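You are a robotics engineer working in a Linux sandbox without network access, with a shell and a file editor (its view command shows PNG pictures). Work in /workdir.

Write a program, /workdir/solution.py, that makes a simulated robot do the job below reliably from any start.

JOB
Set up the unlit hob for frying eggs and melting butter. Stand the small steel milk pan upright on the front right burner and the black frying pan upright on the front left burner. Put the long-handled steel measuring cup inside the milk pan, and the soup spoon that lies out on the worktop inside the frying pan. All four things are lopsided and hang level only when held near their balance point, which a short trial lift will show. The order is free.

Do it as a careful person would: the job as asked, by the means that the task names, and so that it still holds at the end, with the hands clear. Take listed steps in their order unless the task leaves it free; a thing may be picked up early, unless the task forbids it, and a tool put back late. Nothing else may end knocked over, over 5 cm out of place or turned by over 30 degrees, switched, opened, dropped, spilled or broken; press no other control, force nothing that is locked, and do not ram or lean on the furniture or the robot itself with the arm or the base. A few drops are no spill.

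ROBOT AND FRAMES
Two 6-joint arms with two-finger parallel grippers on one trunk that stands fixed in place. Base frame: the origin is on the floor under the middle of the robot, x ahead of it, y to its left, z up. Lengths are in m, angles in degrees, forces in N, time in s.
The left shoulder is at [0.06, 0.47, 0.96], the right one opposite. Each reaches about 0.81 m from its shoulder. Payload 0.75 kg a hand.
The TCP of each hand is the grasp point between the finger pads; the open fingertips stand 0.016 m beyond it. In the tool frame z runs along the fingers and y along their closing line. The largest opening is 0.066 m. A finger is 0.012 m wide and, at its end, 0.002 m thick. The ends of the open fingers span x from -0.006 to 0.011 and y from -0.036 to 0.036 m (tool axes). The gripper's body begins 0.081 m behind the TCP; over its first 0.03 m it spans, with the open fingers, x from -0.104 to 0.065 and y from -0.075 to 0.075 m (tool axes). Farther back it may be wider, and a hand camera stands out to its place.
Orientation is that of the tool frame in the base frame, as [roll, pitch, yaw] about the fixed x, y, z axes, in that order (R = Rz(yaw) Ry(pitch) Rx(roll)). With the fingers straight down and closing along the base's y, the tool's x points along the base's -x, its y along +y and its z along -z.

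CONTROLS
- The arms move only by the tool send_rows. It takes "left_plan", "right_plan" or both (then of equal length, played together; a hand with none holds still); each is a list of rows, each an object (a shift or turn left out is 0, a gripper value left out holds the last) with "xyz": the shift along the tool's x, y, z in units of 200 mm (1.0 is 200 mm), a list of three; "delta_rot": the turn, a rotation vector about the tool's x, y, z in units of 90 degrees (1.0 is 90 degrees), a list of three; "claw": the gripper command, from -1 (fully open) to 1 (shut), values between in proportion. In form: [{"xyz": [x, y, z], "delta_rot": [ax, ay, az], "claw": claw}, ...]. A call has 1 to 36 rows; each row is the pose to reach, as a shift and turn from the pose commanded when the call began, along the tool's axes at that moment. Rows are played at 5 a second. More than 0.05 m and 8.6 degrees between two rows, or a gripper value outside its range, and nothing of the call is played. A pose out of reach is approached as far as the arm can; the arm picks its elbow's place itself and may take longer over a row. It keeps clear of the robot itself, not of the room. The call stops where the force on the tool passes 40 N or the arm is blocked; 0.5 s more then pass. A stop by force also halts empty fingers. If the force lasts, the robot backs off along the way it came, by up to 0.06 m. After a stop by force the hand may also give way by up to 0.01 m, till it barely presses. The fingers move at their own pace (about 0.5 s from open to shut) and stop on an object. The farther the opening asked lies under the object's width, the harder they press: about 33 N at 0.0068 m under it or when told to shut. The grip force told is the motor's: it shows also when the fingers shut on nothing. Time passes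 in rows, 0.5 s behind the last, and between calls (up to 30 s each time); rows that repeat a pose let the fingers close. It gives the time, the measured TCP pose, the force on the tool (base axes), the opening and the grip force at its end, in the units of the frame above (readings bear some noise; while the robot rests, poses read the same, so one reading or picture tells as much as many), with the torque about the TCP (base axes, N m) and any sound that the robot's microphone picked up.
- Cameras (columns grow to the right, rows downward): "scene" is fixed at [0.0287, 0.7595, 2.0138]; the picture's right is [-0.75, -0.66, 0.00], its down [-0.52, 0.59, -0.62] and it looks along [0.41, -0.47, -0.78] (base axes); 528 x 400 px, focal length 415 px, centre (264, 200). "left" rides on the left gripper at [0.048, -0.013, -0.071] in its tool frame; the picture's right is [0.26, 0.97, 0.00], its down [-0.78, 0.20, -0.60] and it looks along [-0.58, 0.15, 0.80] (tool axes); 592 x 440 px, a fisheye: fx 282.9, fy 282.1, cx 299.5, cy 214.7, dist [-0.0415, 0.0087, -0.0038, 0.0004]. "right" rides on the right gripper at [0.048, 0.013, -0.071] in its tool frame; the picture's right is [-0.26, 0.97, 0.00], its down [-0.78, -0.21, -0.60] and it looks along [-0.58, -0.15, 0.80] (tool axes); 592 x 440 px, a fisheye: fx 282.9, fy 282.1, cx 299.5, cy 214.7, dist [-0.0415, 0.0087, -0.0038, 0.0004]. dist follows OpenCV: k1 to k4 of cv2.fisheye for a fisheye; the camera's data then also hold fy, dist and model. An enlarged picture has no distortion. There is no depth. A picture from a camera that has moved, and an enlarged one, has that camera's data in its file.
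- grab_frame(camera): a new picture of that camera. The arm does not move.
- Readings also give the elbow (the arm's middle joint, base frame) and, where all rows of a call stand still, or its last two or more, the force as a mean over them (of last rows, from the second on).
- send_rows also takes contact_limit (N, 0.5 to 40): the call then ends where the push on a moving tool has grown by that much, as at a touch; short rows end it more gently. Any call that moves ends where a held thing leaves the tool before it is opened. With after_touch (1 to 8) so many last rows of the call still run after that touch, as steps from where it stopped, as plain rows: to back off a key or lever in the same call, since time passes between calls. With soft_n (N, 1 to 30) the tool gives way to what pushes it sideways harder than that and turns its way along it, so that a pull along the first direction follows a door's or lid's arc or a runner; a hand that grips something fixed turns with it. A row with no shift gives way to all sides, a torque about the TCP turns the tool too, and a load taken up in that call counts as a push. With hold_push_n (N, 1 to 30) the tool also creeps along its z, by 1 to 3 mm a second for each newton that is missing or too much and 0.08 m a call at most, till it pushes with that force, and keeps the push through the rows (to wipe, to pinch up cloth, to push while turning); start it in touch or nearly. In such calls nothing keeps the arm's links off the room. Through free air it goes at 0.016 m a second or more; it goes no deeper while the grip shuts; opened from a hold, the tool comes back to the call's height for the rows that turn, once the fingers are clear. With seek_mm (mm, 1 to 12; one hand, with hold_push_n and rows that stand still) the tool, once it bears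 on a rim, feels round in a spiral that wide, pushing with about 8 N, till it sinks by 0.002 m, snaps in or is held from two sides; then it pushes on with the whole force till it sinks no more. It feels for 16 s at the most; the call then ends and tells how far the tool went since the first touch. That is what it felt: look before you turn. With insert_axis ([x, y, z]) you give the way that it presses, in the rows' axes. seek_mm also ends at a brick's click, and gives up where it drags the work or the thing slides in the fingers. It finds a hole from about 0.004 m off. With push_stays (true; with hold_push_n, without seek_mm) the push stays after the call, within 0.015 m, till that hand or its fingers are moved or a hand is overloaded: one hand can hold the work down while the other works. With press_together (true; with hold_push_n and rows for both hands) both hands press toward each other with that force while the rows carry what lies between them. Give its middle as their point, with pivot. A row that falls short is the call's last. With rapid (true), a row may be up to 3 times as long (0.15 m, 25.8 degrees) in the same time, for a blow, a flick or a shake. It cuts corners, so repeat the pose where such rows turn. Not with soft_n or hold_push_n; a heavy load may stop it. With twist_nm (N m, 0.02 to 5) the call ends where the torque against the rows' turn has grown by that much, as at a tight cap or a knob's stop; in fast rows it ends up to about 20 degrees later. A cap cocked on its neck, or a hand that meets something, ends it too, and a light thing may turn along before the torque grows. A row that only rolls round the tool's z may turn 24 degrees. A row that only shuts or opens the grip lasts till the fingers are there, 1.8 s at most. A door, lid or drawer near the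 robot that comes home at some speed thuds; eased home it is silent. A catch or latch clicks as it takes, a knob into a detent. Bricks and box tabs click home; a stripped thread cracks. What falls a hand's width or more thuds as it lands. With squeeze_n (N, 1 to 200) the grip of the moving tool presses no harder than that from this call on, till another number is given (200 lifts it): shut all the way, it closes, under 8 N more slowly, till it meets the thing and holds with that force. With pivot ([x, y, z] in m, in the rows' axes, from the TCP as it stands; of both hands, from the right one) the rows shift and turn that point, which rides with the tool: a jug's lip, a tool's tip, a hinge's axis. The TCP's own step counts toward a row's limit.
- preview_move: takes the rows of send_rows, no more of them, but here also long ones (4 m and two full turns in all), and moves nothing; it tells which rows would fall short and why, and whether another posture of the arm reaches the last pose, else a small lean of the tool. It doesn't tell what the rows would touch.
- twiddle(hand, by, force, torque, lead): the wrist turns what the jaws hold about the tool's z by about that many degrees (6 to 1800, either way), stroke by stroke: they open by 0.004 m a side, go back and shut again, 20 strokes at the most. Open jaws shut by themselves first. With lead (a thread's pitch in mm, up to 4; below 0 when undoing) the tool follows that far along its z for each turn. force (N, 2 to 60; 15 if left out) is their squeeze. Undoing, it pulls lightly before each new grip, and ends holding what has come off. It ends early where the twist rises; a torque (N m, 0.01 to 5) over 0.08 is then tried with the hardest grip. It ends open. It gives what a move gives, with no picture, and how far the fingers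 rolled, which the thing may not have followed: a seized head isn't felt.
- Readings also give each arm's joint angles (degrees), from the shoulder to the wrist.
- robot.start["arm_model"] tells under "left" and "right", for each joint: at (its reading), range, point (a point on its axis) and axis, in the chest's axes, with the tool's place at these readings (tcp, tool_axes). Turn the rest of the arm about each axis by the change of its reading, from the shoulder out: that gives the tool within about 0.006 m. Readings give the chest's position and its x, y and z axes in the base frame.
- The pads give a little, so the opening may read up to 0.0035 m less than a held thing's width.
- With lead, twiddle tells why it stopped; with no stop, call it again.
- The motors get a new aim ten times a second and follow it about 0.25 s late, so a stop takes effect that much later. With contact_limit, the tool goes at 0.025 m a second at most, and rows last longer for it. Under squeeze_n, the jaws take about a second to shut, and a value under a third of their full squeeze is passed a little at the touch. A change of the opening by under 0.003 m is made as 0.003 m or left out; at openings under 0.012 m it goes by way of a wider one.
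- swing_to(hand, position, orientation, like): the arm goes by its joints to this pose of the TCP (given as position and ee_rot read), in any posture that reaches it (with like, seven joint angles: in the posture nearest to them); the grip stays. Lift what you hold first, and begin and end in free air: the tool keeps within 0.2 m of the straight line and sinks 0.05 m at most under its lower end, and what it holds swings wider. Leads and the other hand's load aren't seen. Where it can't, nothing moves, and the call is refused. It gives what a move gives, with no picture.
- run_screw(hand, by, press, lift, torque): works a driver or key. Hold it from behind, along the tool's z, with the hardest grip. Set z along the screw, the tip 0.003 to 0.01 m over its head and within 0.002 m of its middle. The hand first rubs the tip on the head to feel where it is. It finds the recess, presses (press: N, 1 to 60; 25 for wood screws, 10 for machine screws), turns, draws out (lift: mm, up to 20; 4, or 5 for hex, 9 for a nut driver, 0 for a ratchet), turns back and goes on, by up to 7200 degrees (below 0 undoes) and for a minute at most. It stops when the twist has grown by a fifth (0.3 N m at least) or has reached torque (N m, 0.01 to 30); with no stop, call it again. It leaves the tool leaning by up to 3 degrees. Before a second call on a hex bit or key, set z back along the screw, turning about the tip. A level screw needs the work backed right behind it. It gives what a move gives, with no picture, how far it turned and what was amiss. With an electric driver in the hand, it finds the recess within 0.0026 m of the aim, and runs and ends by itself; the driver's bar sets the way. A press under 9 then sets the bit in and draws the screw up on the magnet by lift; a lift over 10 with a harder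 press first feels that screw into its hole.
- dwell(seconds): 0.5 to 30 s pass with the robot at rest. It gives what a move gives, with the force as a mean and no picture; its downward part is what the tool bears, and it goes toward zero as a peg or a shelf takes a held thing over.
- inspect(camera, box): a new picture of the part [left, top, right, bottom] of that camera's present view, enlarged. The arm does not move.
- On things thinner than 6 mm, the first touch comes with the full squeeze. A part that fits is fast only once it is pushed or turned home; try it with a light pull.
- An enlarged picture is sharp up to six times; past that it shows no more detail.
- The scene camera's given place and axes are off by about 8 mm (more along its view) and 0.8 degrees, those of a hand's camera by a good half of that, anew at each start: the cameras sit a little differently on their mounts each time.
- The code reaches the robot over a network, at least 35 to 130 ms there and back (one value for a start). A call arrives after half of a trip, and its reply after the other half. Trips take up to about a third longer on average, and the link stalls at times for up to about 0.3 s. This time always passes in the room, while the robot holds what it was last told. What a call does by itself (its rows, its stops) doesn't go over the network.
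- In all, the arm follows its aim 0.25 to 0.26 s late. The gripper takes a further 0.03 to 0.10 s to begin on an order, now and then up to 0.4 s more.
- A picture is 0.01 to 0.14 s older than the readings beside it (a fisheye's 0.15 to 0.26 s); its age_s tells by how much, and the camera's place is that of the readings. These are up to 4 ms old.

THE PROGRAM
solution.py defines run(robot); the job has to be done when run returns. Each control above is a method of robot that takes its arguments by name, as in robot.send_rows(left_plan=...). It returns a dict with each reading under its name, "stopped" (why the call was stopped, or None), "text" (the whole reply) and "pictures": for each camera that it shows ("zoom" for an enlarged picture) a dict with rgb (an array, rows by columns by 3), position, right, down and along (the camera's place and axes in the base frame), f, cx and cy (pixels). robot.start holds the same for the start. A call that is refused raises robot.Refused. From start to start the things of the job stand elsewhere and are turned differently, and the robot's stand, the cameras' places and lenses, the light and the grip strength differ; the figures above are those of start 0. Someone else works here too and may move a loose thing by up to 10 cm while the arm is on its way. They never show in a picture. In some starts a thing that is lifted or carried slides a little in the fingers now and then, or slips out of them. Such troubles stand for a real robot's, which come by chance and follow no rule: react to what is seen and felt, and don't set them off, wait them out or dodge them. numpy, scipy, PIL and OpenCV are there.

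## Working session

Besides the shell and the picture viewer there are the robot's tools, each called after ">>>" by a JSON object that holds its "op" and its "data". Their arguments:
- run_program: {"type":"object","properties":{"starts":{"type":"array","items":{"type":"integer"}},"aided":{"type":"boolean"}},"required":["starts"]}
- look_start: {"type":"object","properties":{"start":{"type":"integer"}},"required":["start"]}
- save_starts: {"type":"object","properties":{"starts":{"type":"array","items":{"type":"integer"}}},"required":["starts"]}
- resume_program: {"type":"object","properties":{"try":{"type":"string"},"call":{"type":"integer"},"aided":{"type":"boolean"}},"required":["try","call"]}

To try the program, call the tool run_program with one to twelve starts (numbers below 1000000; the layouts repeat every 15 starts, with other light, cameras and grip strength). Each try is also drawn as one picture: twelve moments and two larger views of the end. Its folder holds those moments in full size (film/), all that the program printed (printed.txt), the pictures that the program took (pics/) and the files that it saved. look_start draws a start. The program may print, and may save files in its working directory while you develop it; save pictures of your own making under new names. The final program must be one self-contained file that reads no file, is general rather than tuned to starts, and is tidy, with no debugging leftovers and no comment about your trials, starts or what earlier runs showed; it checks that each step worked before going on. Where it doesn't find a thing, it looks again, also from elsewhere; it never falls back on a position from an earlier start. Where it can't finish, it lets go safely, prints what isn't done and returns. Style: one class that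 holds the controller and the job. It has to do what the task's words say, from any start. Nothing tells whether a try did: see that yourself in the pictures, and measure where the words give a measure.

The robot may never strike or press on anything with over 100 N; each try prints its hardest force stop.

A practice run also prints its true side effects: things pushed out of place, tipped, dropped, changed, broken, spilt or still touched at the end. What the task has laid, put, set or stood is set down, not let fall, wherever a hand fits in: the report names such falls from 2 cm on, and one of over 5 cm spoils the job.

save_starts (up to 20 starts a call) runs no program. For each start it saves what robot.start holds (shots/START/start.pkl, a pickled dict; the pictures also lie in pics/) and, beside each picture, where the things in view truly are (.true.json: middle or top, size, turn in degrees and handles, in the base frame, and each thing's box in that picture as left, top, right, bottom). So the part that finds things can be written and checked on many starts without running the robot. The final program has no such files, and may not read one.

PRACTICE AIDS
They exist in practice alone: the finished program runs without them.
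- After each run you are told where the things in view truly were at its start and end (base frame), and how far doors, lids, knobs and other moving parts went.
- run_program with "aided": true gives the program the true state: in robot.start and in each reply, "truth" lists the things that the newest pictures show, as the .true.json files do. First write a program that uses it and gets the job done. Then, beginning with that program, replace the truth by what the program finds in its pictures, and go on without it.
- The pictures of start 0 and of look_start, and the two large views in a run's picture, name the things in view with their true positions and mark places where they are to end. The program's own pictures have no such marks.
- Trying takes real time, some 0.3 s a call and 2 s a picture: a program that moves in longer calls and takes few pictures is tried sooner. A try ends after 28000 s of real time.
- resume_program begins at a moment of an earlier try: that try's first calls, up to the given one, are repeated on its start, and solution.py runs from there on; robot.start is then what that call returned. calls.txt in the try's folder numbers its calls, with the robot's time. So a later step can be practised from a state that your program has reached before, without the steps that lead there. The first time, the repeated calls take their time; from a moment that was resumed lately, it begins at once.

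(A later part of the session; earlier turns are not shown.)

View /tmp/m0.png

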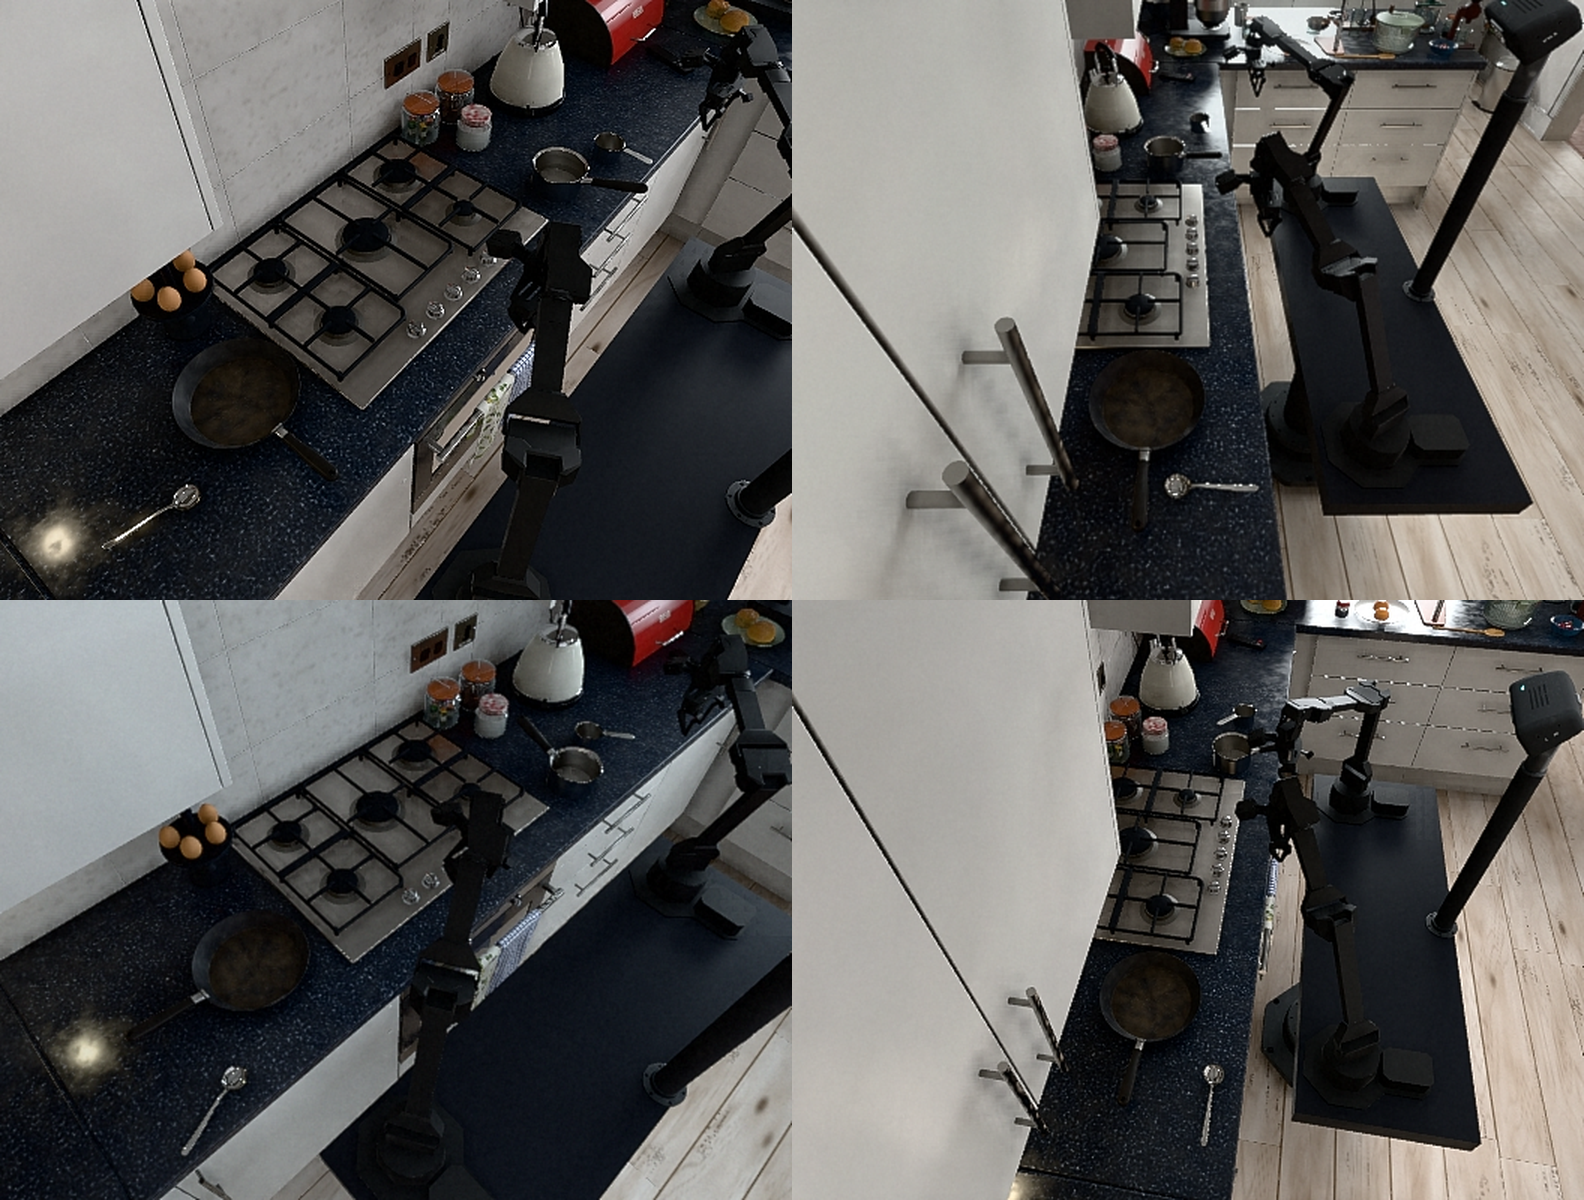

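View /tmp/m4.png

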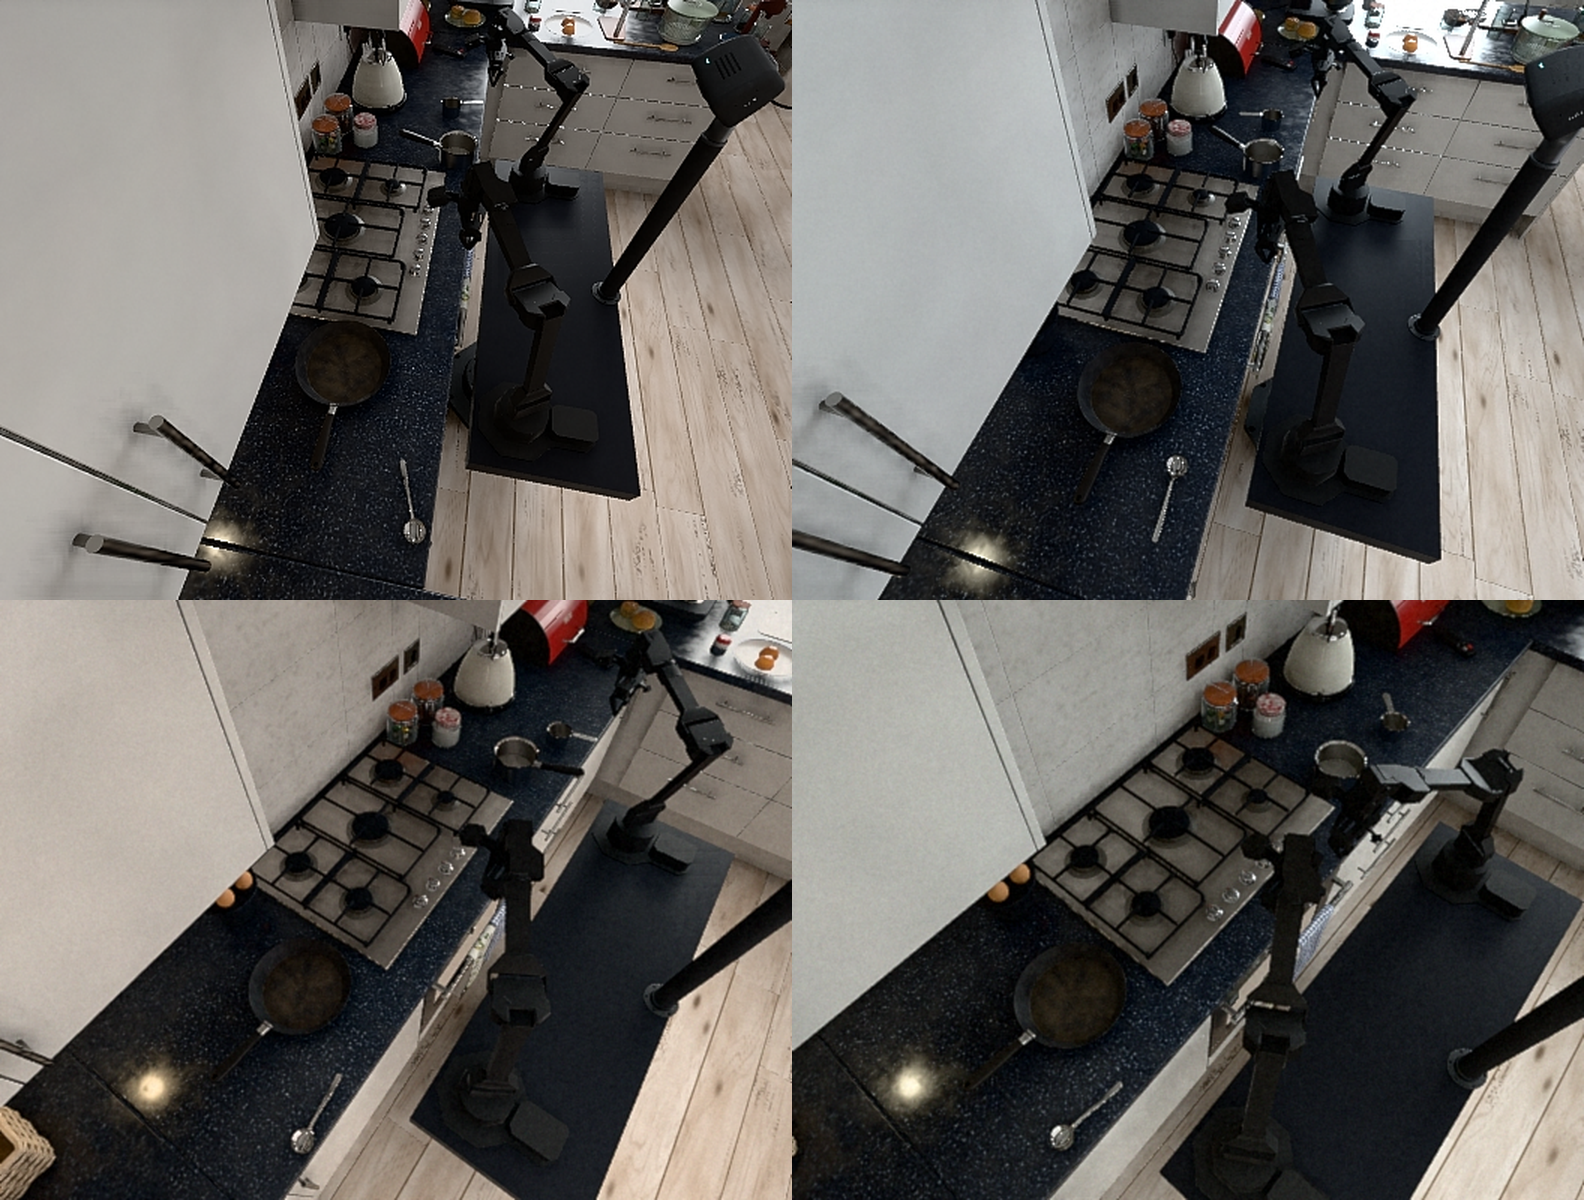

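View /tmp/m8.png

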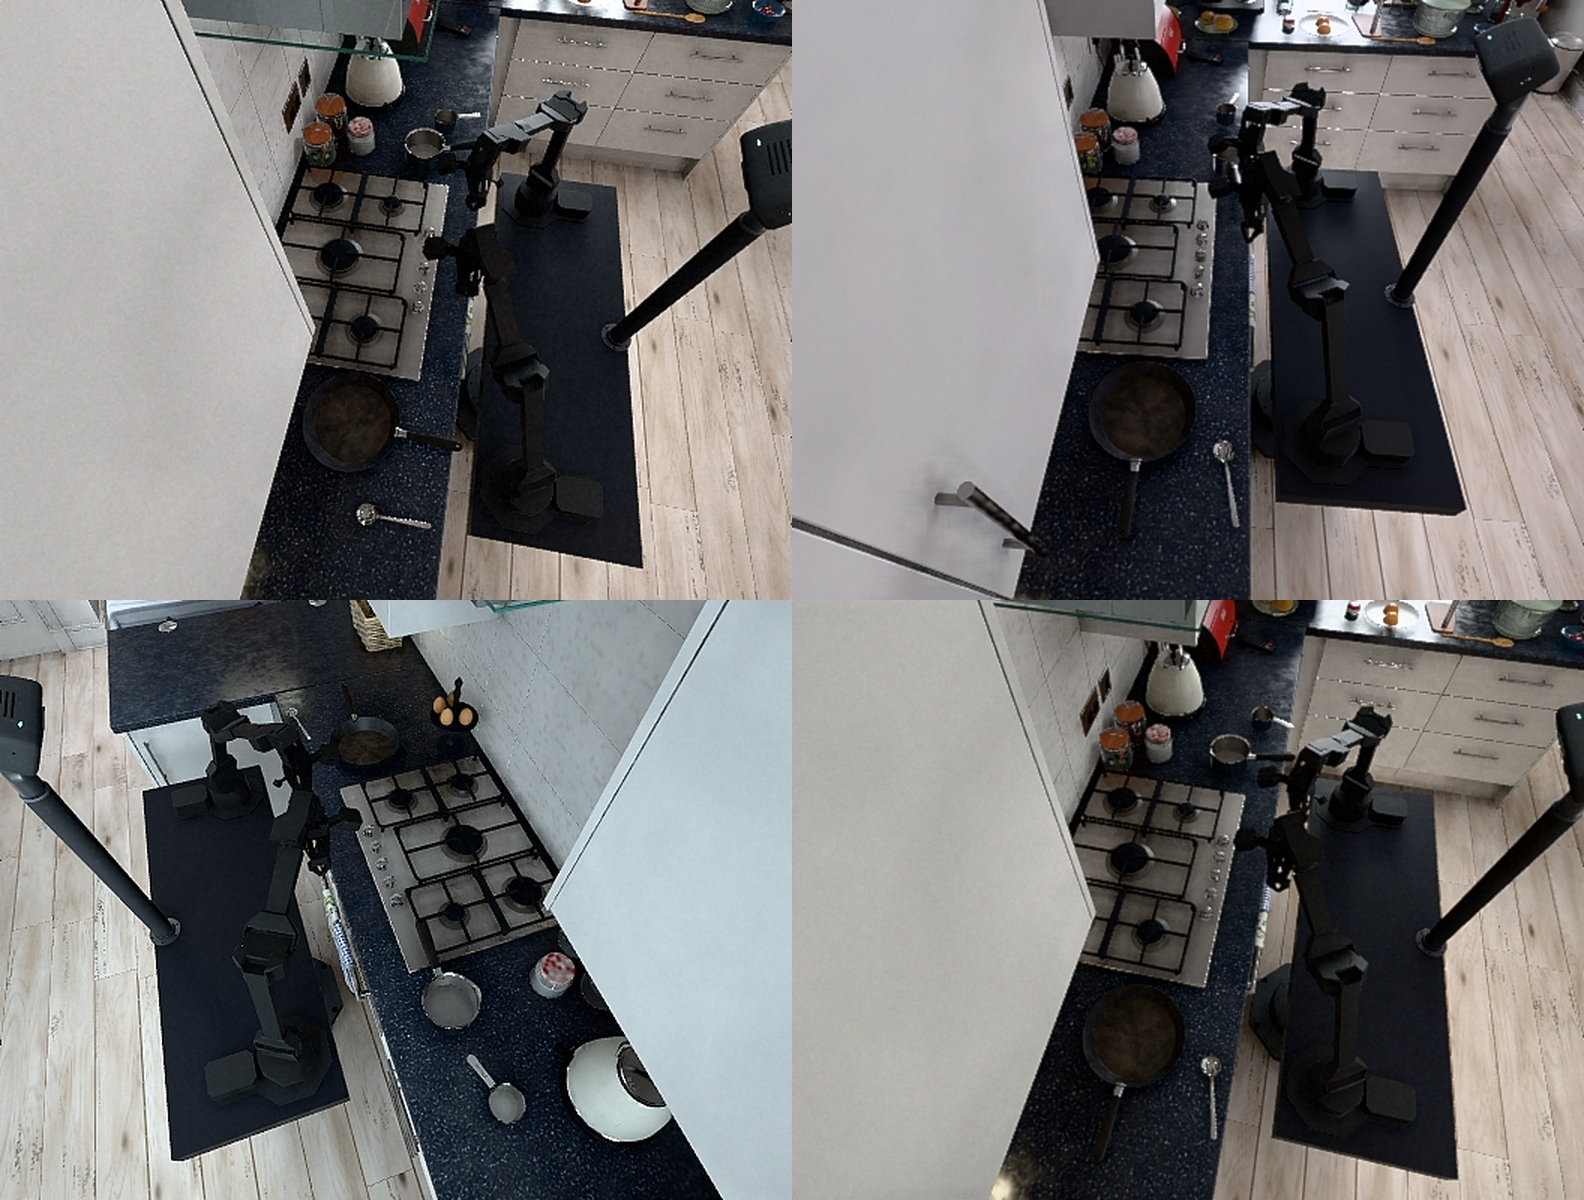

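View /tmp/m12.png

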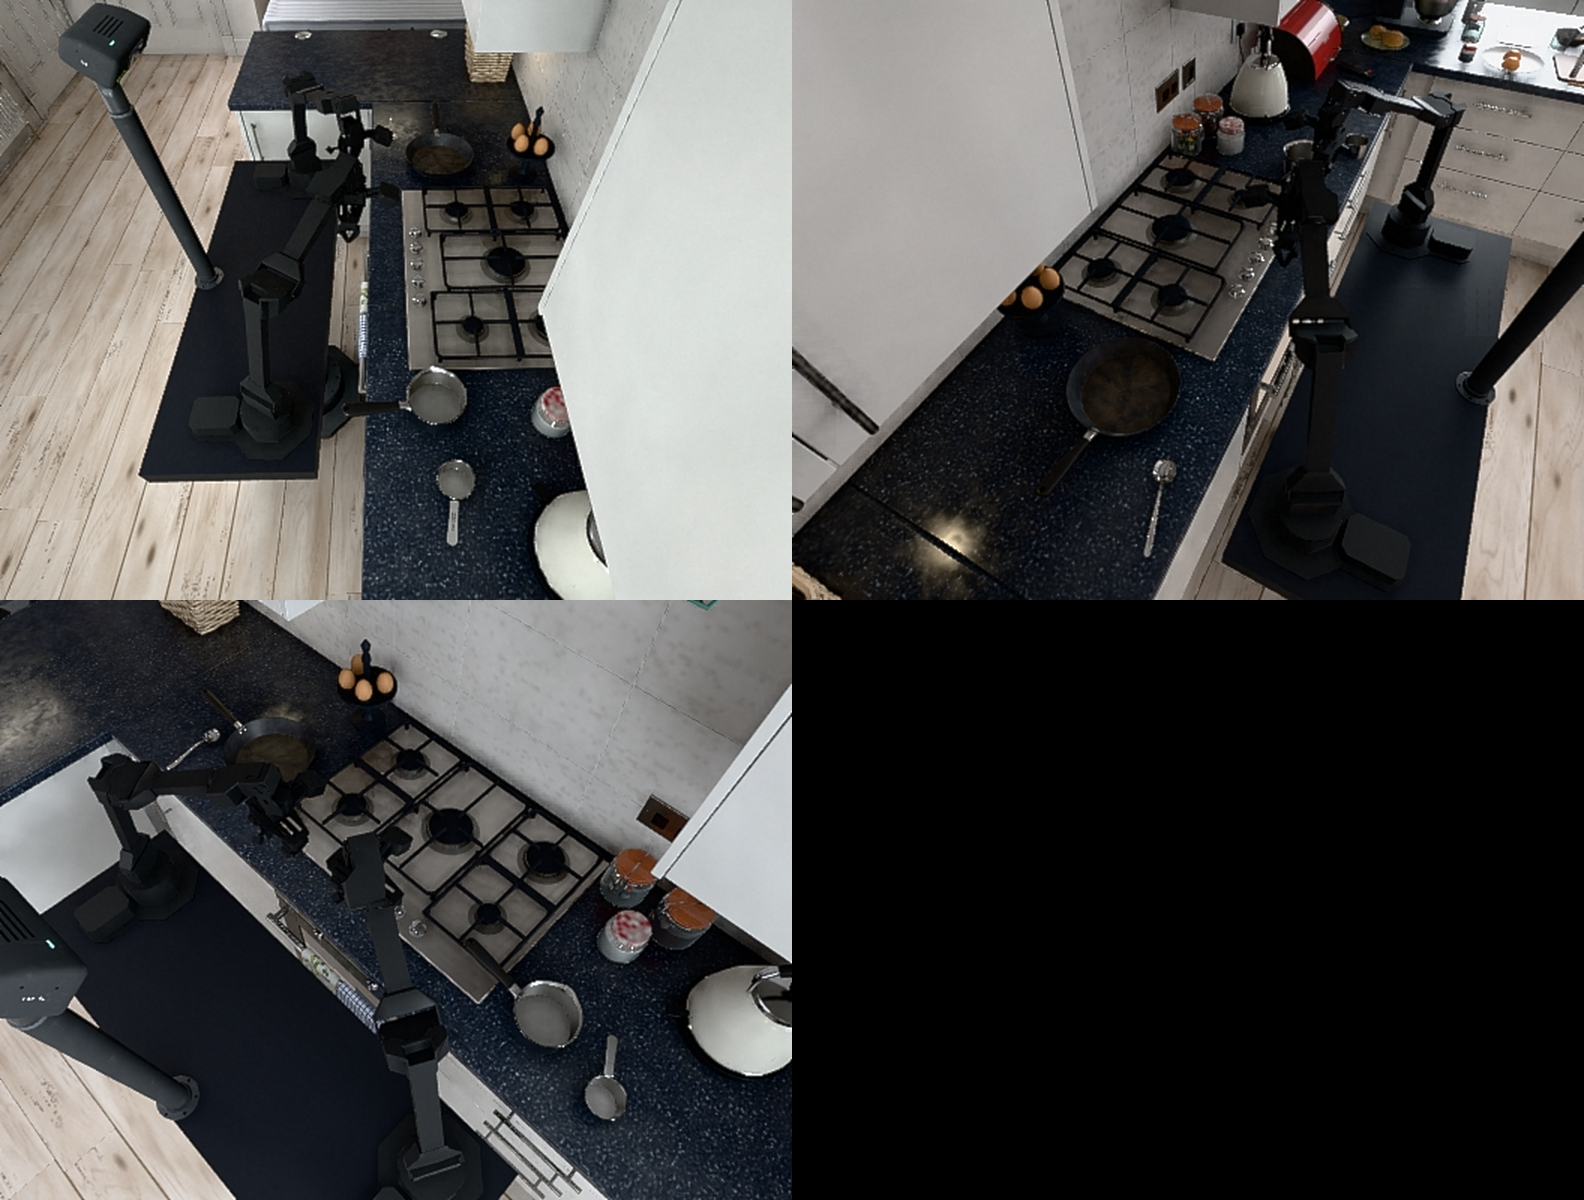

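```bash
cd /workdir; mkdir -p dev; cat > solution.py <<'E'
import numpy as np, pickle, time
from scipy.spatial.transform import Rotation as Rot
def run(robot):
    log=[]
    def rec(tag,r):
        log.append((tag,r)); print('##',tag,list(r.get('pictures',{}).keys())); print(r['text'])
        return r
    st=robot.start
    print([k for k in st.keys()])
    print([a for a in dir(robot) if not a.startswith('_')])
    T={t['name']:t for t in st['truth']} if isinstance(st['truth'],list) else st['truth']
    print(T.keys())
    for n in ['milk pan','frying pan','measuring cup','soup spoon']:
        cam=st['pictures']['scene']; p=np.array(T[n]['centre'])-cam['position']
        u=cam['cx']+cam['f']*(p@cam['right'])/(p@cam['along']); v=cam['cy']+cam['f']*(p@cam['down'])/(p@cam['along'])
        w=75 if n=='frying pan' else 48
        rec('zoom '+n,robot.inspect(camera='scene',box=[int(u-w),int(v-w*.75),int(u+w),int(v+w*.75)]))
    rec('preview',robot.preview_move(left_plan=[{'xyz':[-2.0,1.5,0.9]}]))
    rec('swing',robot.swing_to(hand='left',position=[0.40,0.55,1.13],orientation=[180,0,180]))
    rec('grab',robot.grab_frame(camera='left'))
    rec('swing',robot.swing_to(hand='right',position=[0.33,-0.58,1.13],orientation=[180,0,180]))
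    rec('grab',robot.grab_frame(camera='right'))
    rec('rows',robot.send_rows(right_plan=[{'xyz':[0,0,0.1]},{'xyz':[0,0,0.2]}]))
    rec('rows',robot.send_rows(right_plan=[{'xyz':[0,0,0.0],'claw':1}]))
    rec('grab',robot.grab_frame(camera='right'))
    rec('zoom',robot.inspect(camera='right',box=[200,100,400,250]))
    rec('dwell',robot.dwell(seconds=1))
    pickle.dump(log,open('log.pkl','wb'))
E
```

```text
(no output)
```

>>> {"op": "run_program", "data": {"starts": [12], "aided": true}}

```text
start 12: the program ran to its end; ended at 9 s after 14 calls; force stops 0; side effects: none; picture: runs/002_start12/film.png
truly, at the start (base frame, m): milk pan middle [0.394, -0.491, 0.959], turned -169.0 degrees; front right burner top [0.585, -0.26, 0.957], turned -90.0 degrees; frying pan middle [0.55, 0.547, 0.948], turned 90.0 degrees; front left burner top [0.585, 0.19, 0.957], turned -90.0 degrees; measuring cup middle [0.49, -0.702, 0.936], turned -100.0 degrees; soup spoon middle [0.378, 0.681, 0.919], turned -90.0 degrees; back right burner knob middle [0.448, -0.101, 0.93], turned to 0.0 degrees (shut 0.0, open 180.0); front left burner knob middle [0.448, 0.097, 0.93], turned to 0.0 degrees (shut 0.0, open 180.0); front right burner knob middle [0.448, -0.167, 0.93], turned to 0.0 degrees (shut 0.0, open 180.0); middle burner knob middle [0.448, -0.035, 0.93], turned to 0.0 degrees (shut 0.0, open 180.0); back left burner knob middle [0.448, 0.031, 0.93], turned to 0.0 degrees (shut 0.0, open 180.0); oven temperature knob middle [0.316, -0.155, 0.812], turned to -0.0 degrees (shut 0.0, open 290.0); oven function knob middle [0.316, 0.035, 0.812], turned to -0.0 degrees (shut 0.0, open 180.0); front left burner cap middle [0.585, 0.19,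 0.938], turned -90.0 degrees; front right burner cap middle [0.585, -0.26, 0.938], turned -90.0 degrees
truly, at the end (base frame, m): milk pan middle [0.394, -0.491, 0.959], turned -169.0 degrees; front right burner top [0.585, -0.26, 0.957], turned -90.0 degrees; frying pan middle [0.55, 0.547, 0.948], turned 90.0 degrees; front left burner top [0.585, 0.19, 0.957], turned -90.0 degrees; measuring cup middle [0.49, -0.702, 0.936], turned -100.0 degrees; soup spoon middle [0.378, 0.681, 0.919], turned -90.0 degrees; top cutlery drawer middle [0.528, -0.655, 0.775], slid to 0.0 (shut 0.0, open 0.433); kettle switch middle [0.672, -0.683, 0.948], turned to -0.0 degrees (shut 0.0, open 14.0); boiled egg middle [0.802, 0.426, 1.063], turned 0.0 degrees; sugar jar middle [0.74, -0.515, 0.957], turned -95.0 degrees; front right burner cap middle [0.585, -0.26, 0.938], turned -90.0 degrees; front left burner cap middle [0.585, 0.19, 0.938], turned -90.0 degrees; boiled egg middle [0.802, 0.364, 1.063], turned 0.0 degrees
truly, parts that move: back right burner knob turns from 0 (shut) to 180 (open) degrees: 0 at the start, 0 to 0 on the way, 0 at the end; front left burner knob turns from 0 (shut) to 180 (open) degrees: 0 at the start, 0 to 0 on the way, 0 at the end; front right burner knob turns from 0 (shut) to 180 (open) degrees: 0 at the start, 0 to 0 on the way, 0 at the end; middle burner knob turns from 0 (shut) to 180 (open) degrees: 0 at the start, 0 to 0 on the way, 0 at the end; back left burner knob turns from 0 (shut) to 180 (open) degrees: 0 at the start, 0 to 0 on the way, 0 at the end; oven temperature knob turns from 0 (shut) to 290 (open) degrees: -0 at the start, -0 to -0 on the way, -0 at the end; oven function knob turns from 0 (shut) to 180 (open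) degrees: -0 at the start, -0 to -0 on the way, -0 at the end; kettle switch turns from 0 (shut) to 14 (open) degrees: -0 at the start, -0 to -0 on the way, -0 at the end
8
left_position: [0.4049, 0.55, 1.1187]
left_ee_rot: [-179.5, -1.8, -180.0]
left_contact_force: [14.1, 1.7, 7.2]
left_ft_torque: [-0.1, 0.27, 0.03]
left_grip_width: 0.066
left_gripper_force: 0.1
left_joint angles: [-13.1, 1.4, 0.0, 77.1, 0.0, 103.5, -13.1]
left_elbow: [0.125, 0.485, 1.2579]
right_position: [0.3324, -0.5809, 1.0844]
right_ee_rot: [179.4, -1.3, 180.0]
right_contact_force: [13.0, -3.8, 6.1]
right_ft_torque: [0.11, 0.29, -0.04]
right_grip_width: 0.066
right_gripper_force: 0.1
right_joint angles: [-22.2, -11.3, 0.0, 97.8, 0.0, 95.0, -22.2]
right_elbow: [0.06, -0.47, 1.266]
right joints allow a turn about the tool's z of: [190.0, -150.0]
chest position: [-0.0001, -0.0002, 0.96]
chest axes: [[1.0, 0.0, 0.0], [0.0, 1.0, 0.0], [0.0, 0.0, 1.0]]
## rows []
t: 7.0
left_position: [0.4046, 0.55, 1.1188]
left_ee_rot: [-179.6, -1.8, -180.0]
left_contact_force: [13.5, 2.1, 6.1]
left_mean force: [13.53, 2.32, 6.49]
left_ft_torque: [-0.15, 0.25, 0.04]
left_grip_width: 0.066
left_gripper_force: 0.0
left_joint angles: [-13.1, 1.4, 0.0, 77.1, 0.0, 103.5, -13.1]
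left_elbow: [0.125, 0.4851, 1.2589]
right_position: [0.3321, -0.5813, 1.0831]
right_ee_rot: [179.5, -1.3, 180.0]
right_contact_force: [9.9, -3.2, 6.1]
right_mean force: [10.71, -3.21, 5.89]
right_ft_torque: [0.14, 0.31, -0.05]
right_grip_width: 0.0
right_gripper_force: 25.2
right_joint angles: [-22.2, -11.4, 0.0, 98.1, 0.0, 94.7, -22.3]
right_elbow: [0.0591, -0.4701, 1.266]
right joints allow a turn about the tool's z of: [190.0, -150.0]
chest position: [-0.0001, -0.0002, 0.96]
chest axes: [[1.0, 0.0, 0.0], [0.0, 1.0, 0.0], [0.0, 0.0, 1.0]]
## grab ['right']
taken
## zoom ['zoom']
2.63 times; it has an f, cx and cy of its own
## dwell []
t: 8.7
left_position: [0.4044, 0.55, 1.1189]
left_ee_rot: [-179.6, -1.8, -180.0]
left_contact_force: [12.5, 2.6, 5.0]
left_mean force: [12.68, 2.04, 5.96]
left_ft_torque: [-0.09, 0.23, 0.05]
left_grip_width: 0.066
left_gripper_force: 0.1
left_joint angles: [-13.1, 1.3, 0.0, 77.2, 0.0, 103.5, -13.1]
left_elbow: [0.125, 0.4851, 1.2589]
right_position: [0.3319, -0.5813, 1.0831]
right_ee_rot: [179.5, -1.3, 180.0]
right_contact_force: [9.4, -2.1, 4.5]
right_mean force: [9.78, -2.93, 4.87]
right_ft_torque: [0.11, 0.26, -0.03]
right_grip_width: 0.0
right_gripper_force: 24.8
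right_joint angles: [-22.3, -11.4, 0.0, 98.2, 0.0, 94.7, -22.3]
right_elbow: [0.0591, -0.4701, 1.266]
chest position: [-0.0001, -0.0002, 0.96]
chest axes: [[1.0, 0.0, 0.0], [0.0, 1.0, 0.0], [0.0, 0.0, 1.0]]
```

```bash
cd /workdir; ls -R runs/002_start12; cat runs/002_start12/calls.txt; head -90 runs/002_start12/printed.txt
```

```text
runs/002_start12:
calls.txt
film
film.png
log.pkl
pics
printed.txt
solution.py

runs/002_start12/film:
00_0s.png
01_0s.png
02_0s.png
03_6s.png
04_6s.png
05_6s.png
06_6s.png
07_6s.png
08_6s.png
09_9s.png
10_9s.png
11_9s.png

runs/002_start12/pics:
000_left.json
000_left.png
000_right.json
000_right.png
000_scene.json
000_scene.png
001_zoom.json
001_zoom.png
002_zoom.json
002_zoom.png
003_zoom.json
003_zoom.png
004_zoom.json
004_zoom.png
007_left.json
007_left.png
009_right.json
009_right.png
013_right.json
013_right.png
014_zoom.json
014_zoom.png
1 0.0 s inspect
2 0.1 s inspect
3 0.1 s inspect
4 0.2 s inspect
5 0.2 s preview_move
6 2.4 s swing_to
7 2.5 s grab_frame
8 4.8 s swing_to
9 4.9 s grab_frame
10 5.8 s send_rows
11 7.0 s send_rows
12 7.0 s grab_frame
13 7.1 s inspect
14 8.7 s dwell
['stopped', 'text', 't', 'left_position', 'left_ee_rot', 'left_contact_force', 'left_ft_torque', 'left_grip_width', 'left_gripper_force', 'left_joint angles', 'left_elbow', 'right_position', 'right_ee_rot', 'right_contact_force', 'right_ft_torque', 'right_grip_width', 'right_gripper_force', 'right_joint angles', 'right_elbow', 'chest position', 'chest axes', 'truth', 'pictures', 'arm_model']
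['Refused', 'start']
dict_keys(['milk pan', 'front right burner', 'frying pan', 'front left burner', 'measuring cup', 'soup spoon', 'back right burner knob', 'front left burner knob', 'front right burner knob', 'middle burner knob', 'back left burner knob', 'oven temperature knob', 'oven function knob', 'front left burner cap', 'front right burner cap'])
## zoom milk pan ['zoom']
5.50 times; it has an f, cx and cy of its own
## zoom frying pan ['zoom']
3.52 times; it has an f, cx and cy of its own
## zoom measuring cup ['zoom']
5.50 times; it has an f, cx and cy of its own
## zoom soup spoon ['zoom']
5.50 times; it has an f, cx and cy of its own
## preview []
left hand would fall short: row 1 (row 1: the arm is stretched; short by 0.068 m and 0.0 degrees; no clear posture reaches the last pose from here; it does with the tool turned by [0.0, -30.0, 0.0] degrees about the base axes)
## swing []
t: 2.4
left_position: [0.4054, 0.5496, 1.1188]
left_ee_rot: [-179.5, -1.9, -180.0]
left_contact_force: [16.5, 2.6, 9.8]
left_ft_torque: [-0.19, 0.32, 0.03]
left_grip_width: 0.066
left_gripper_force: 0.1
left_joint angles: [-13.0, 1.5, 0.0, 77.0, 0.0, 103.5, -13.1]
left_elbow: [0.1261, 0.4849, 1.2579]
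right_position: [0.2718, -0.1023, 1.1418]
right_ee_rot: [-179.4, -0.3, -179.9]
right_contact_force: [-1.2, -2.6, -2.4]
right_ft_torque: [0.11, -0.08, -0.04]
right_grip_width: 0.066
right_gripper_force: 0.0
right_joint angles: [60.1, 18.0, 0.0, 49.5, 0.0, 113.1, 60.0]
right_elbow: [0.1351, -0.34, 1.2269]
chest position: [-0.0001, -0.0002, 0.96]
chest axes: [[1.0, 0.0001, 0.0], [-0.0001, 1.0, 0.0], [0.0, 0.0, 1.0]]
## grab ['left']
taken
## swing []
t: 4.8
left_position: [0.4051, 0.55, 1.1187]
left_ee_rot: [-179.5, -1.9, -180.0]
left_contact_force: [15.2, 1.5, 7.9]
left_ft_torque: [-0.13, 0.31, 0.01]
left_grip_width: 0.066
left_gripper_force: 0.1
left_joint angles: [-13.1, 1.4, 0.0, 77.1, 0.0, 103.5, -13.1]
left_elbow: [0.125, 0.485, 1.2579]
right_position: [0.3339, -0.5803, 1.1229]
right_ee_rot: [179.5, -1.3, 180.0]
right_contact_force: [12.6, -4.2, 8.4]
right_ft_torque: [0.19, 0.29, -0.03]
right_grip_width: 0.066
right_gripper_force: 0.2
right_joint angles: [-22.0, -10.2, 0.0, 89.3, 0.0, 102.3, -22.0]
right_elbow: [0.0649, -0.472, 1.266]
chest position: [-0.0001, -0.0002, 0.96]
chest axes: [[1.0, -0.0001, 0.0], [0.0001, 1.0, 0.0], [0.0, 0.0, 1.0]]
## grab ['right']
taken
## rows []
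t: 5.8
left_position: [0.4049, 0.55, 1.1187]
left_ee_rot: [-179.5, -1.8, -180.0]
left_contact_force: [14.1, 1.7, 7.2]
left_ft_torque: [-0.1, 0.27, 0.03]
left_grip_width: 0.066
left_gripper_force: 0.1
left_joint angles: [-13.1, 1.4, 0.0, 77.1, 0.0, 103.5, -13.1]
left_elbow: [0.125, 0.485, 1.2579]
right_position: [0.3324, -0.5809, 1.0844]
right_ee_rot: [179.4, -1.3, 180.0]
right_contact_force: [13.0, -3.8, 6.1]
right_ft_torque: [0.11, 0.29, -0.04]
right_grip_width: 0.066
right_gripper_force: 0.1
right_joint angles: [-22.2, -11.3, 0.0, 97.8, 0.0, 95.0, -22.2]
right_elbow: [0.06, -0.47, 1.266]
right joints allow a turn about the tool's z of: [190.0, -150.0]
chest position: [-0.0001, -0.0002, 0.96]
chest axes: [[1.0, 0.0, 0.0], [0.0, 1.0, 0.0], [0.0, 0.0, 1.0]]
## rows []
t: 7.0
left_position: [0.4046, 0.55, 1.1188]
left_ee_rot: [-179.6, -1.8, -180.0]
left_contact_force: [13.5, 2.1, 6.1]
left_mean force: [13.53, 2.32, 6.49]
left_ft_torque: [-0.15, 0.25, 0.04]
left_grip_width: 0.066
left_gripper_force: 0.0
left_joint angles: [-13.1, 1.4, 0.0, 77.1, 0.0, 103.5, -13.1]
left_elbow: [0.125, 0.4851, 1.2589]
right_position: [0.3321, -0.5813, 1.0831]
```

```bash
cd /workdir; cat > dev/mont.py <<'E'
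import sys
from PIL import Image
def mont(files,out,cols=2,scale=1.0,gamma=1.0):
    ims=[Image.open(f).convert('RGB') for f in files]
    w=int(max(i.width for i in ims)*scale);h=int(max(i.height for i in ims)*scale)
    rows=(len(ims)+cols-1)//cols
    M=Image.new('RGB',(w*cols,h*rows))
    for k,i in enumerate(ims):
        i=i.resize((int(i.width*scale),int(i.height*scale)),Image.LANCZOS)
        if gamma!=1: i=i.point(lambda v:int(255*(v/255)**gamma))
        M.paste(i,((k%cols)*w,(k//cols)*h))
    M.save(out)
if __name__=='__main__':
    mont(sys.argv[5:],sys.argv[1],int(sys.argv[2]),float(sys.argv[3]),float(sys.argv[4]))
E
P=runs/002_start12/pics; python3 dev/mont.py /tmp/a.png 2 1.3 0.7 $P/00[1-4]_zoom.png;  python3 dev/mont.py /tmp/b.png 2 1.3 0.8 $P/007_left.png $P/009_right.png $P/013_right.png $P/014_zoom.png; cat $P/001_zoom.json $P/014_zoom.json $P/013_right.json
```

```text
{"position": [0.3661, -0.9184, 1.9493], "right": [0.9994, -0.0359, 0.0], "down": [-0.0293, -0.8162, -0.5771], "along": [0.0207, 0.5767, -0.8167], "f": 1668.7, "cx": 247.5, "cy": -146.5, "age_s": 0.086}{"position": [0.2857, -0.5692, 1.1554], "right": [0.2561, 0.9666, 0.0041], "down": [0.7889, -0.2114, 0.577], "along": [0.5586, -0.1446, -0.8168], "f": 743.7, "cx": 294.2, "cy": 417.1, "age_s": 0.207}{"position": [0.2857, -0.5692, 1.1554], "right": [0.2561, 0.9666, 0.0041], "down": [0.7889, -0.2114, 0.577], "along": [0.5586, -0.1446, -0.8168], "f": 282.9, "cx": 299.5, "cy": 214.7, "fy": 282.1, "dist": [-0.0415, 0.0087, -0.0038, 0.0004], "model": "fisheye", "age_s": 0.18}
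```

View /tmp/a.png

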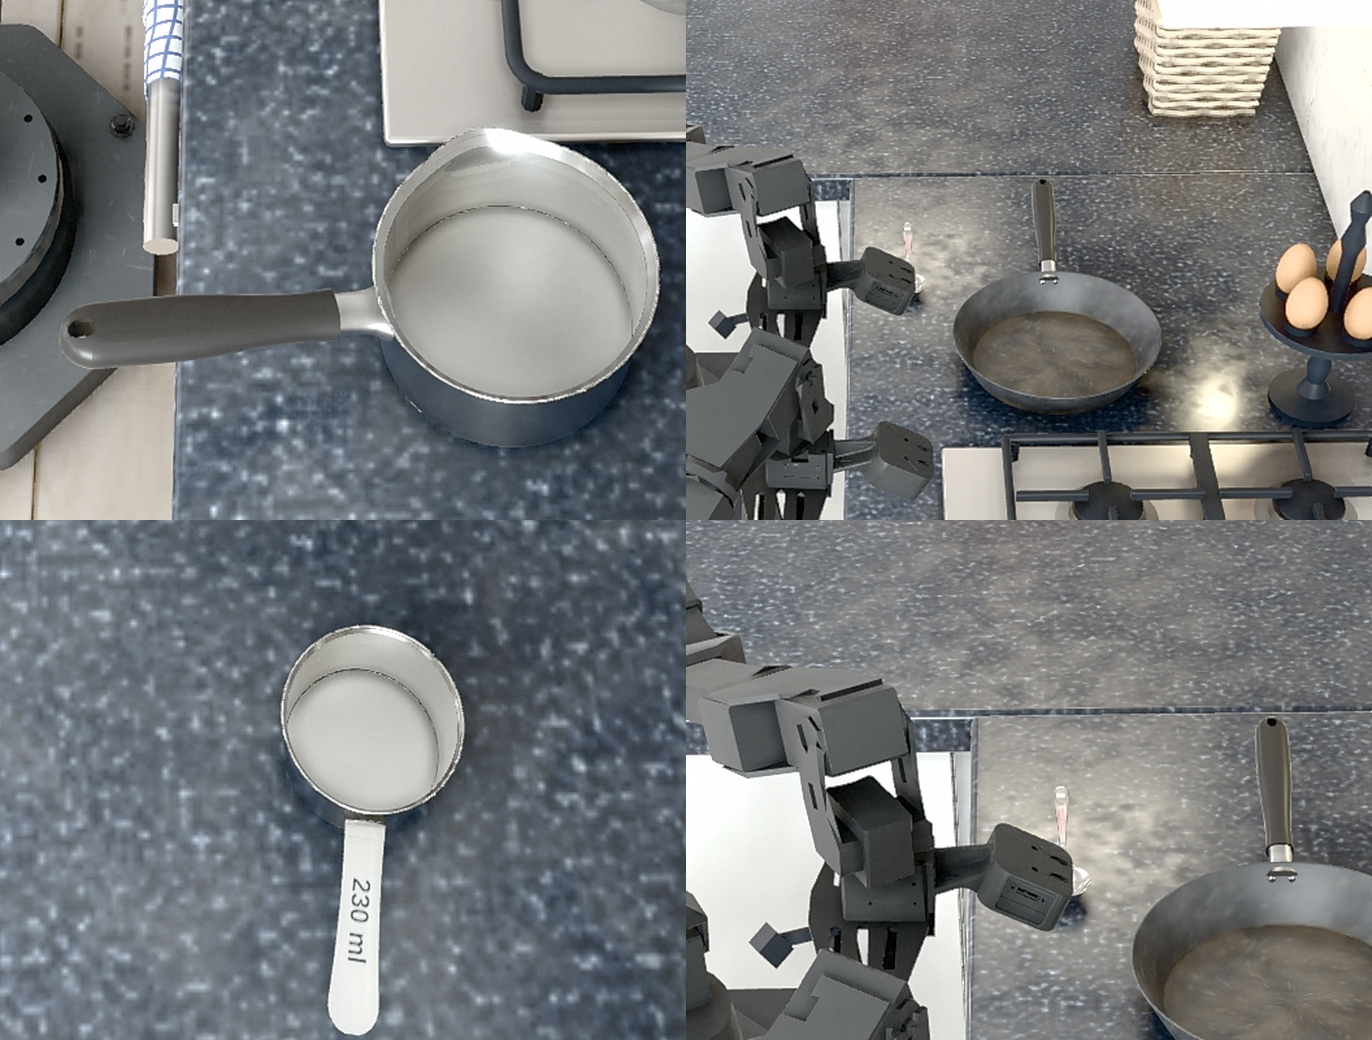

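View /tmp/b.png

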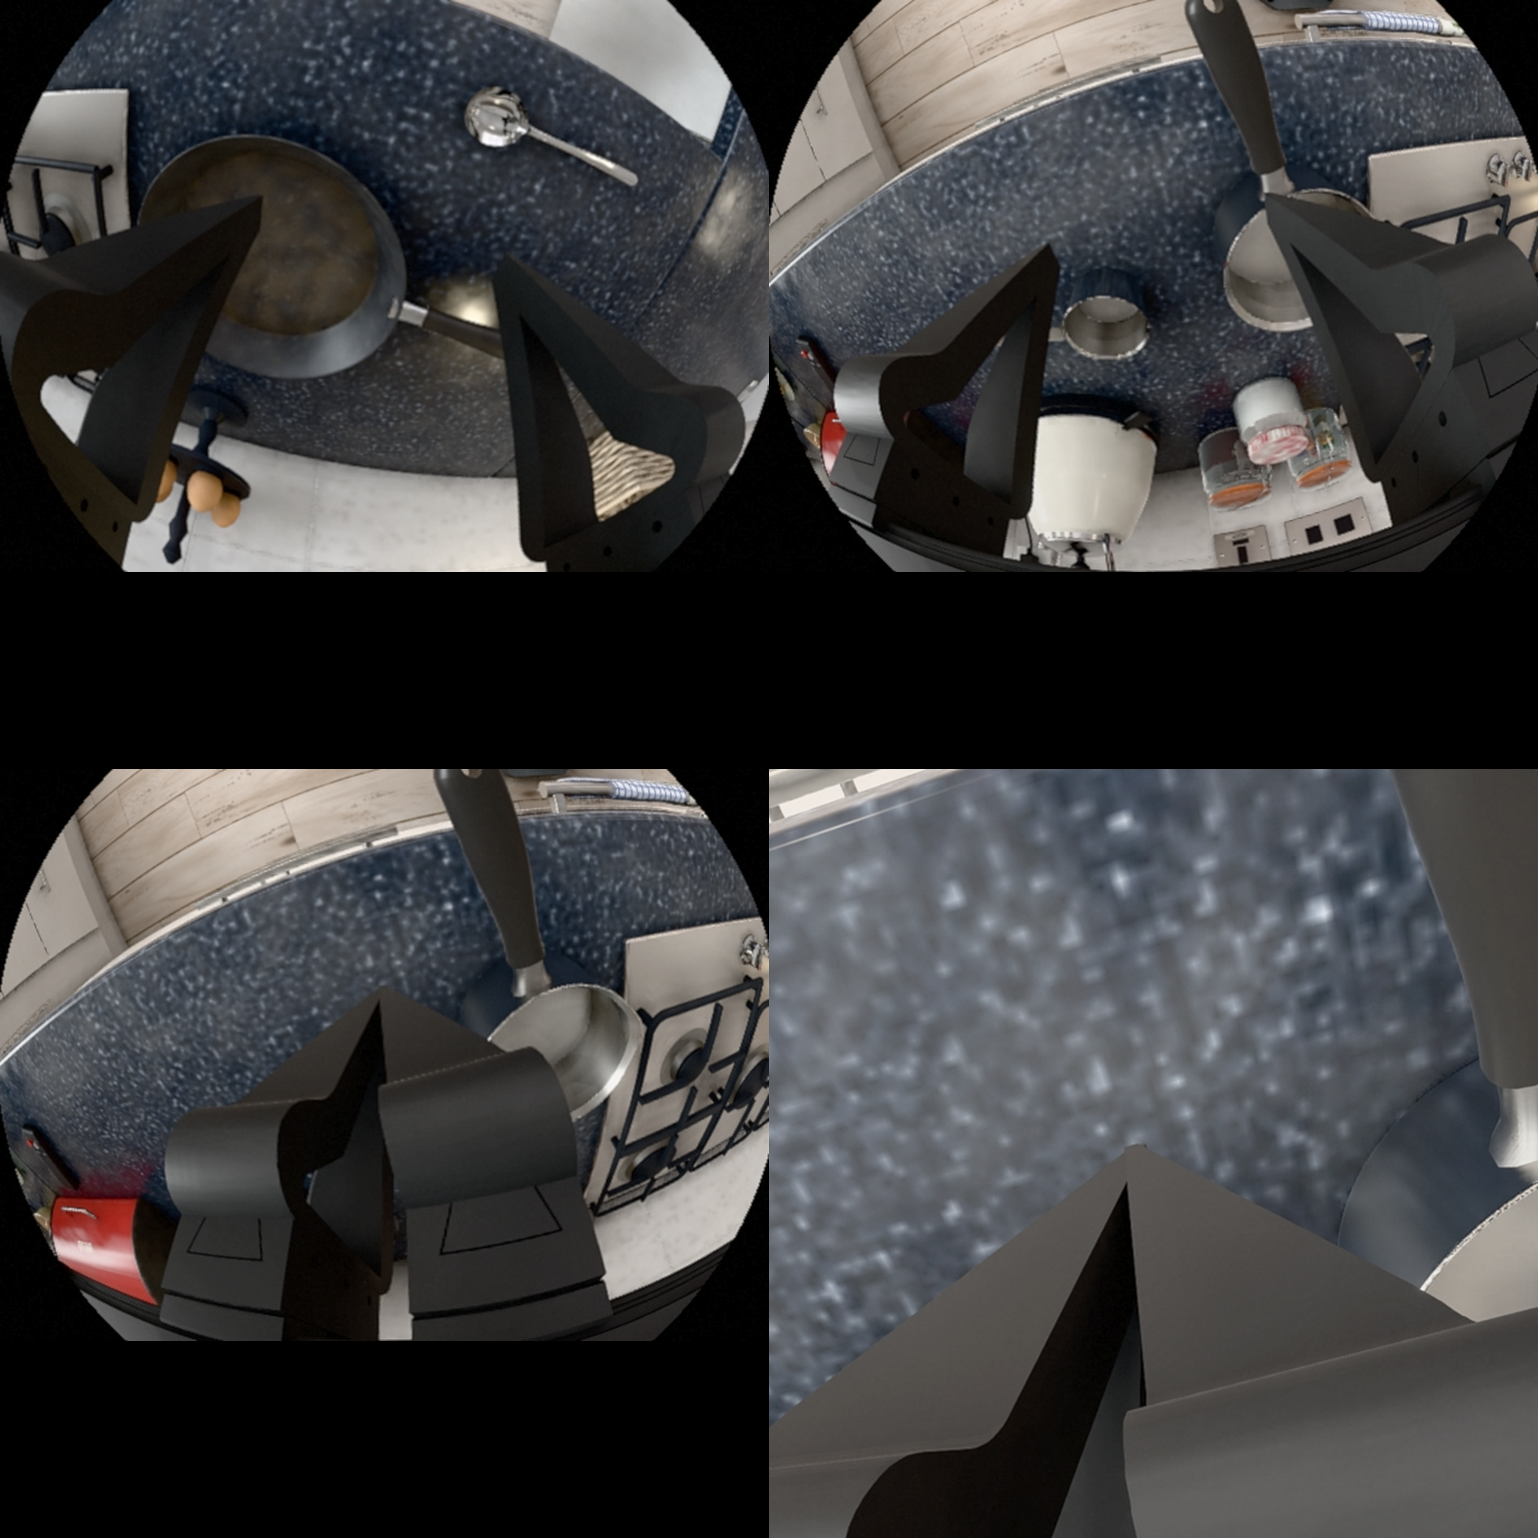

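```bash
cd /workdir; cat > solution.py <<'E'
import numpy as np, pickle, time
from scipy.spatial.transform import Rotation as Rot
def ori(yaw=0,tilt=0,az=0):
    R=Rot.from_euler('xyz',[180,0,180+yaw],degrees=True)
    a=np.radians(az)
    return (Rot.from_rotvec(np.radians(tilt)*np.array([np.sin(a),-np.cos(a),0]))*R).as_euler('xyz',degrees=True).tolist()
def run(robot):
    log=[]
    def rec(tag,r):
        log.append((tag,r)); return r
    st=rec('start',robot.start)
    T={t['name']:t for t in st['truth']}
    bx,by=T['front left burner']['top'][:2]
    def go(hand,p,o,pic=True):
        try:
            r=robot.swing_to(hand=hand,position=p,orientation=o)
        except robot.Refused as e:
            print('refused',hand,p,o,e); return
        r['cmd']=(hand,p,o)
        print(hand,p,np.round(o,1),r[hand+'_position'],r[hand+'_ee_rot'],r[hand+'_contact_force'],r[hand+'_joint angles'],r['stopped'])
        if pic:
            r=robot.dwell(seconds=0.5); r['cmd']=(hand,p,o); rec('pose',r)
            rec('pic',robot.grab_frame(camera=hand))
    go('left',[0.08,0.2,1.14],ori(-90),False)
    go('right',[0.08,-0.2,1.14],ori(90),False)
    rec('scene',robot.grab_frame(camera='scene'))
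    for j in range(3):
        for i in range(3):
            rec('tile',robot.inspect(camera='scene',box=[176*i,133*j,176*i+176,133*j+133]))
    for hand,s in (('left',1),('right',-1)):
        for p,o in [((0.30,0.45,1.12),(0,0,0)),((0.30,0.65,1.12),(0,0,0)),((0.40,0.60,1.05),(0,0,0)),((0.40,0.60,1.05),(80,0,0)),((0.40,0.60,1.05),(-80,0,0)),
                    ((0.42,0.55,1.05),(90,35,0)),((0.42,0.55,1.05),(-90,35,0)),((0.42,0.55,1.05),(0,30,0)),((0.50,0.45,1.05),(0,0,0)),((0.45,0.40,1.05),(0,-20,0)),((0.45,0.25,1.05),(0,0,0)),((0.50,0.22,1.05),(0,20,0)),((0.30,0.45,1.12),(0,0,0))]:
            go(hand,[p[0],s*p[1],p[2]],ori(*o))
        kw={hand+'_plan':[{'claw':0.0}]*3}
        rec('half',robot.send_rows(**kw)); rec('halfpic',robot.grab_frame(camera=hand))
        kw={hand+'_plan':[{'claw':1}]*3}
        rec('shut',robot.send_rows(**kw)); rec('shutpic',robot.grab_frame(camera=hand))
        kw={hand+'_plan':[{'claw':-1}]*3}
        robot.send_rows(**kw)
        go(hand,[0.08,s*0.2,1.14],ori(-90*s),False)
    pickle.dump(log,open('log.pkl','wb'))
E
```

```text
(no output)
```

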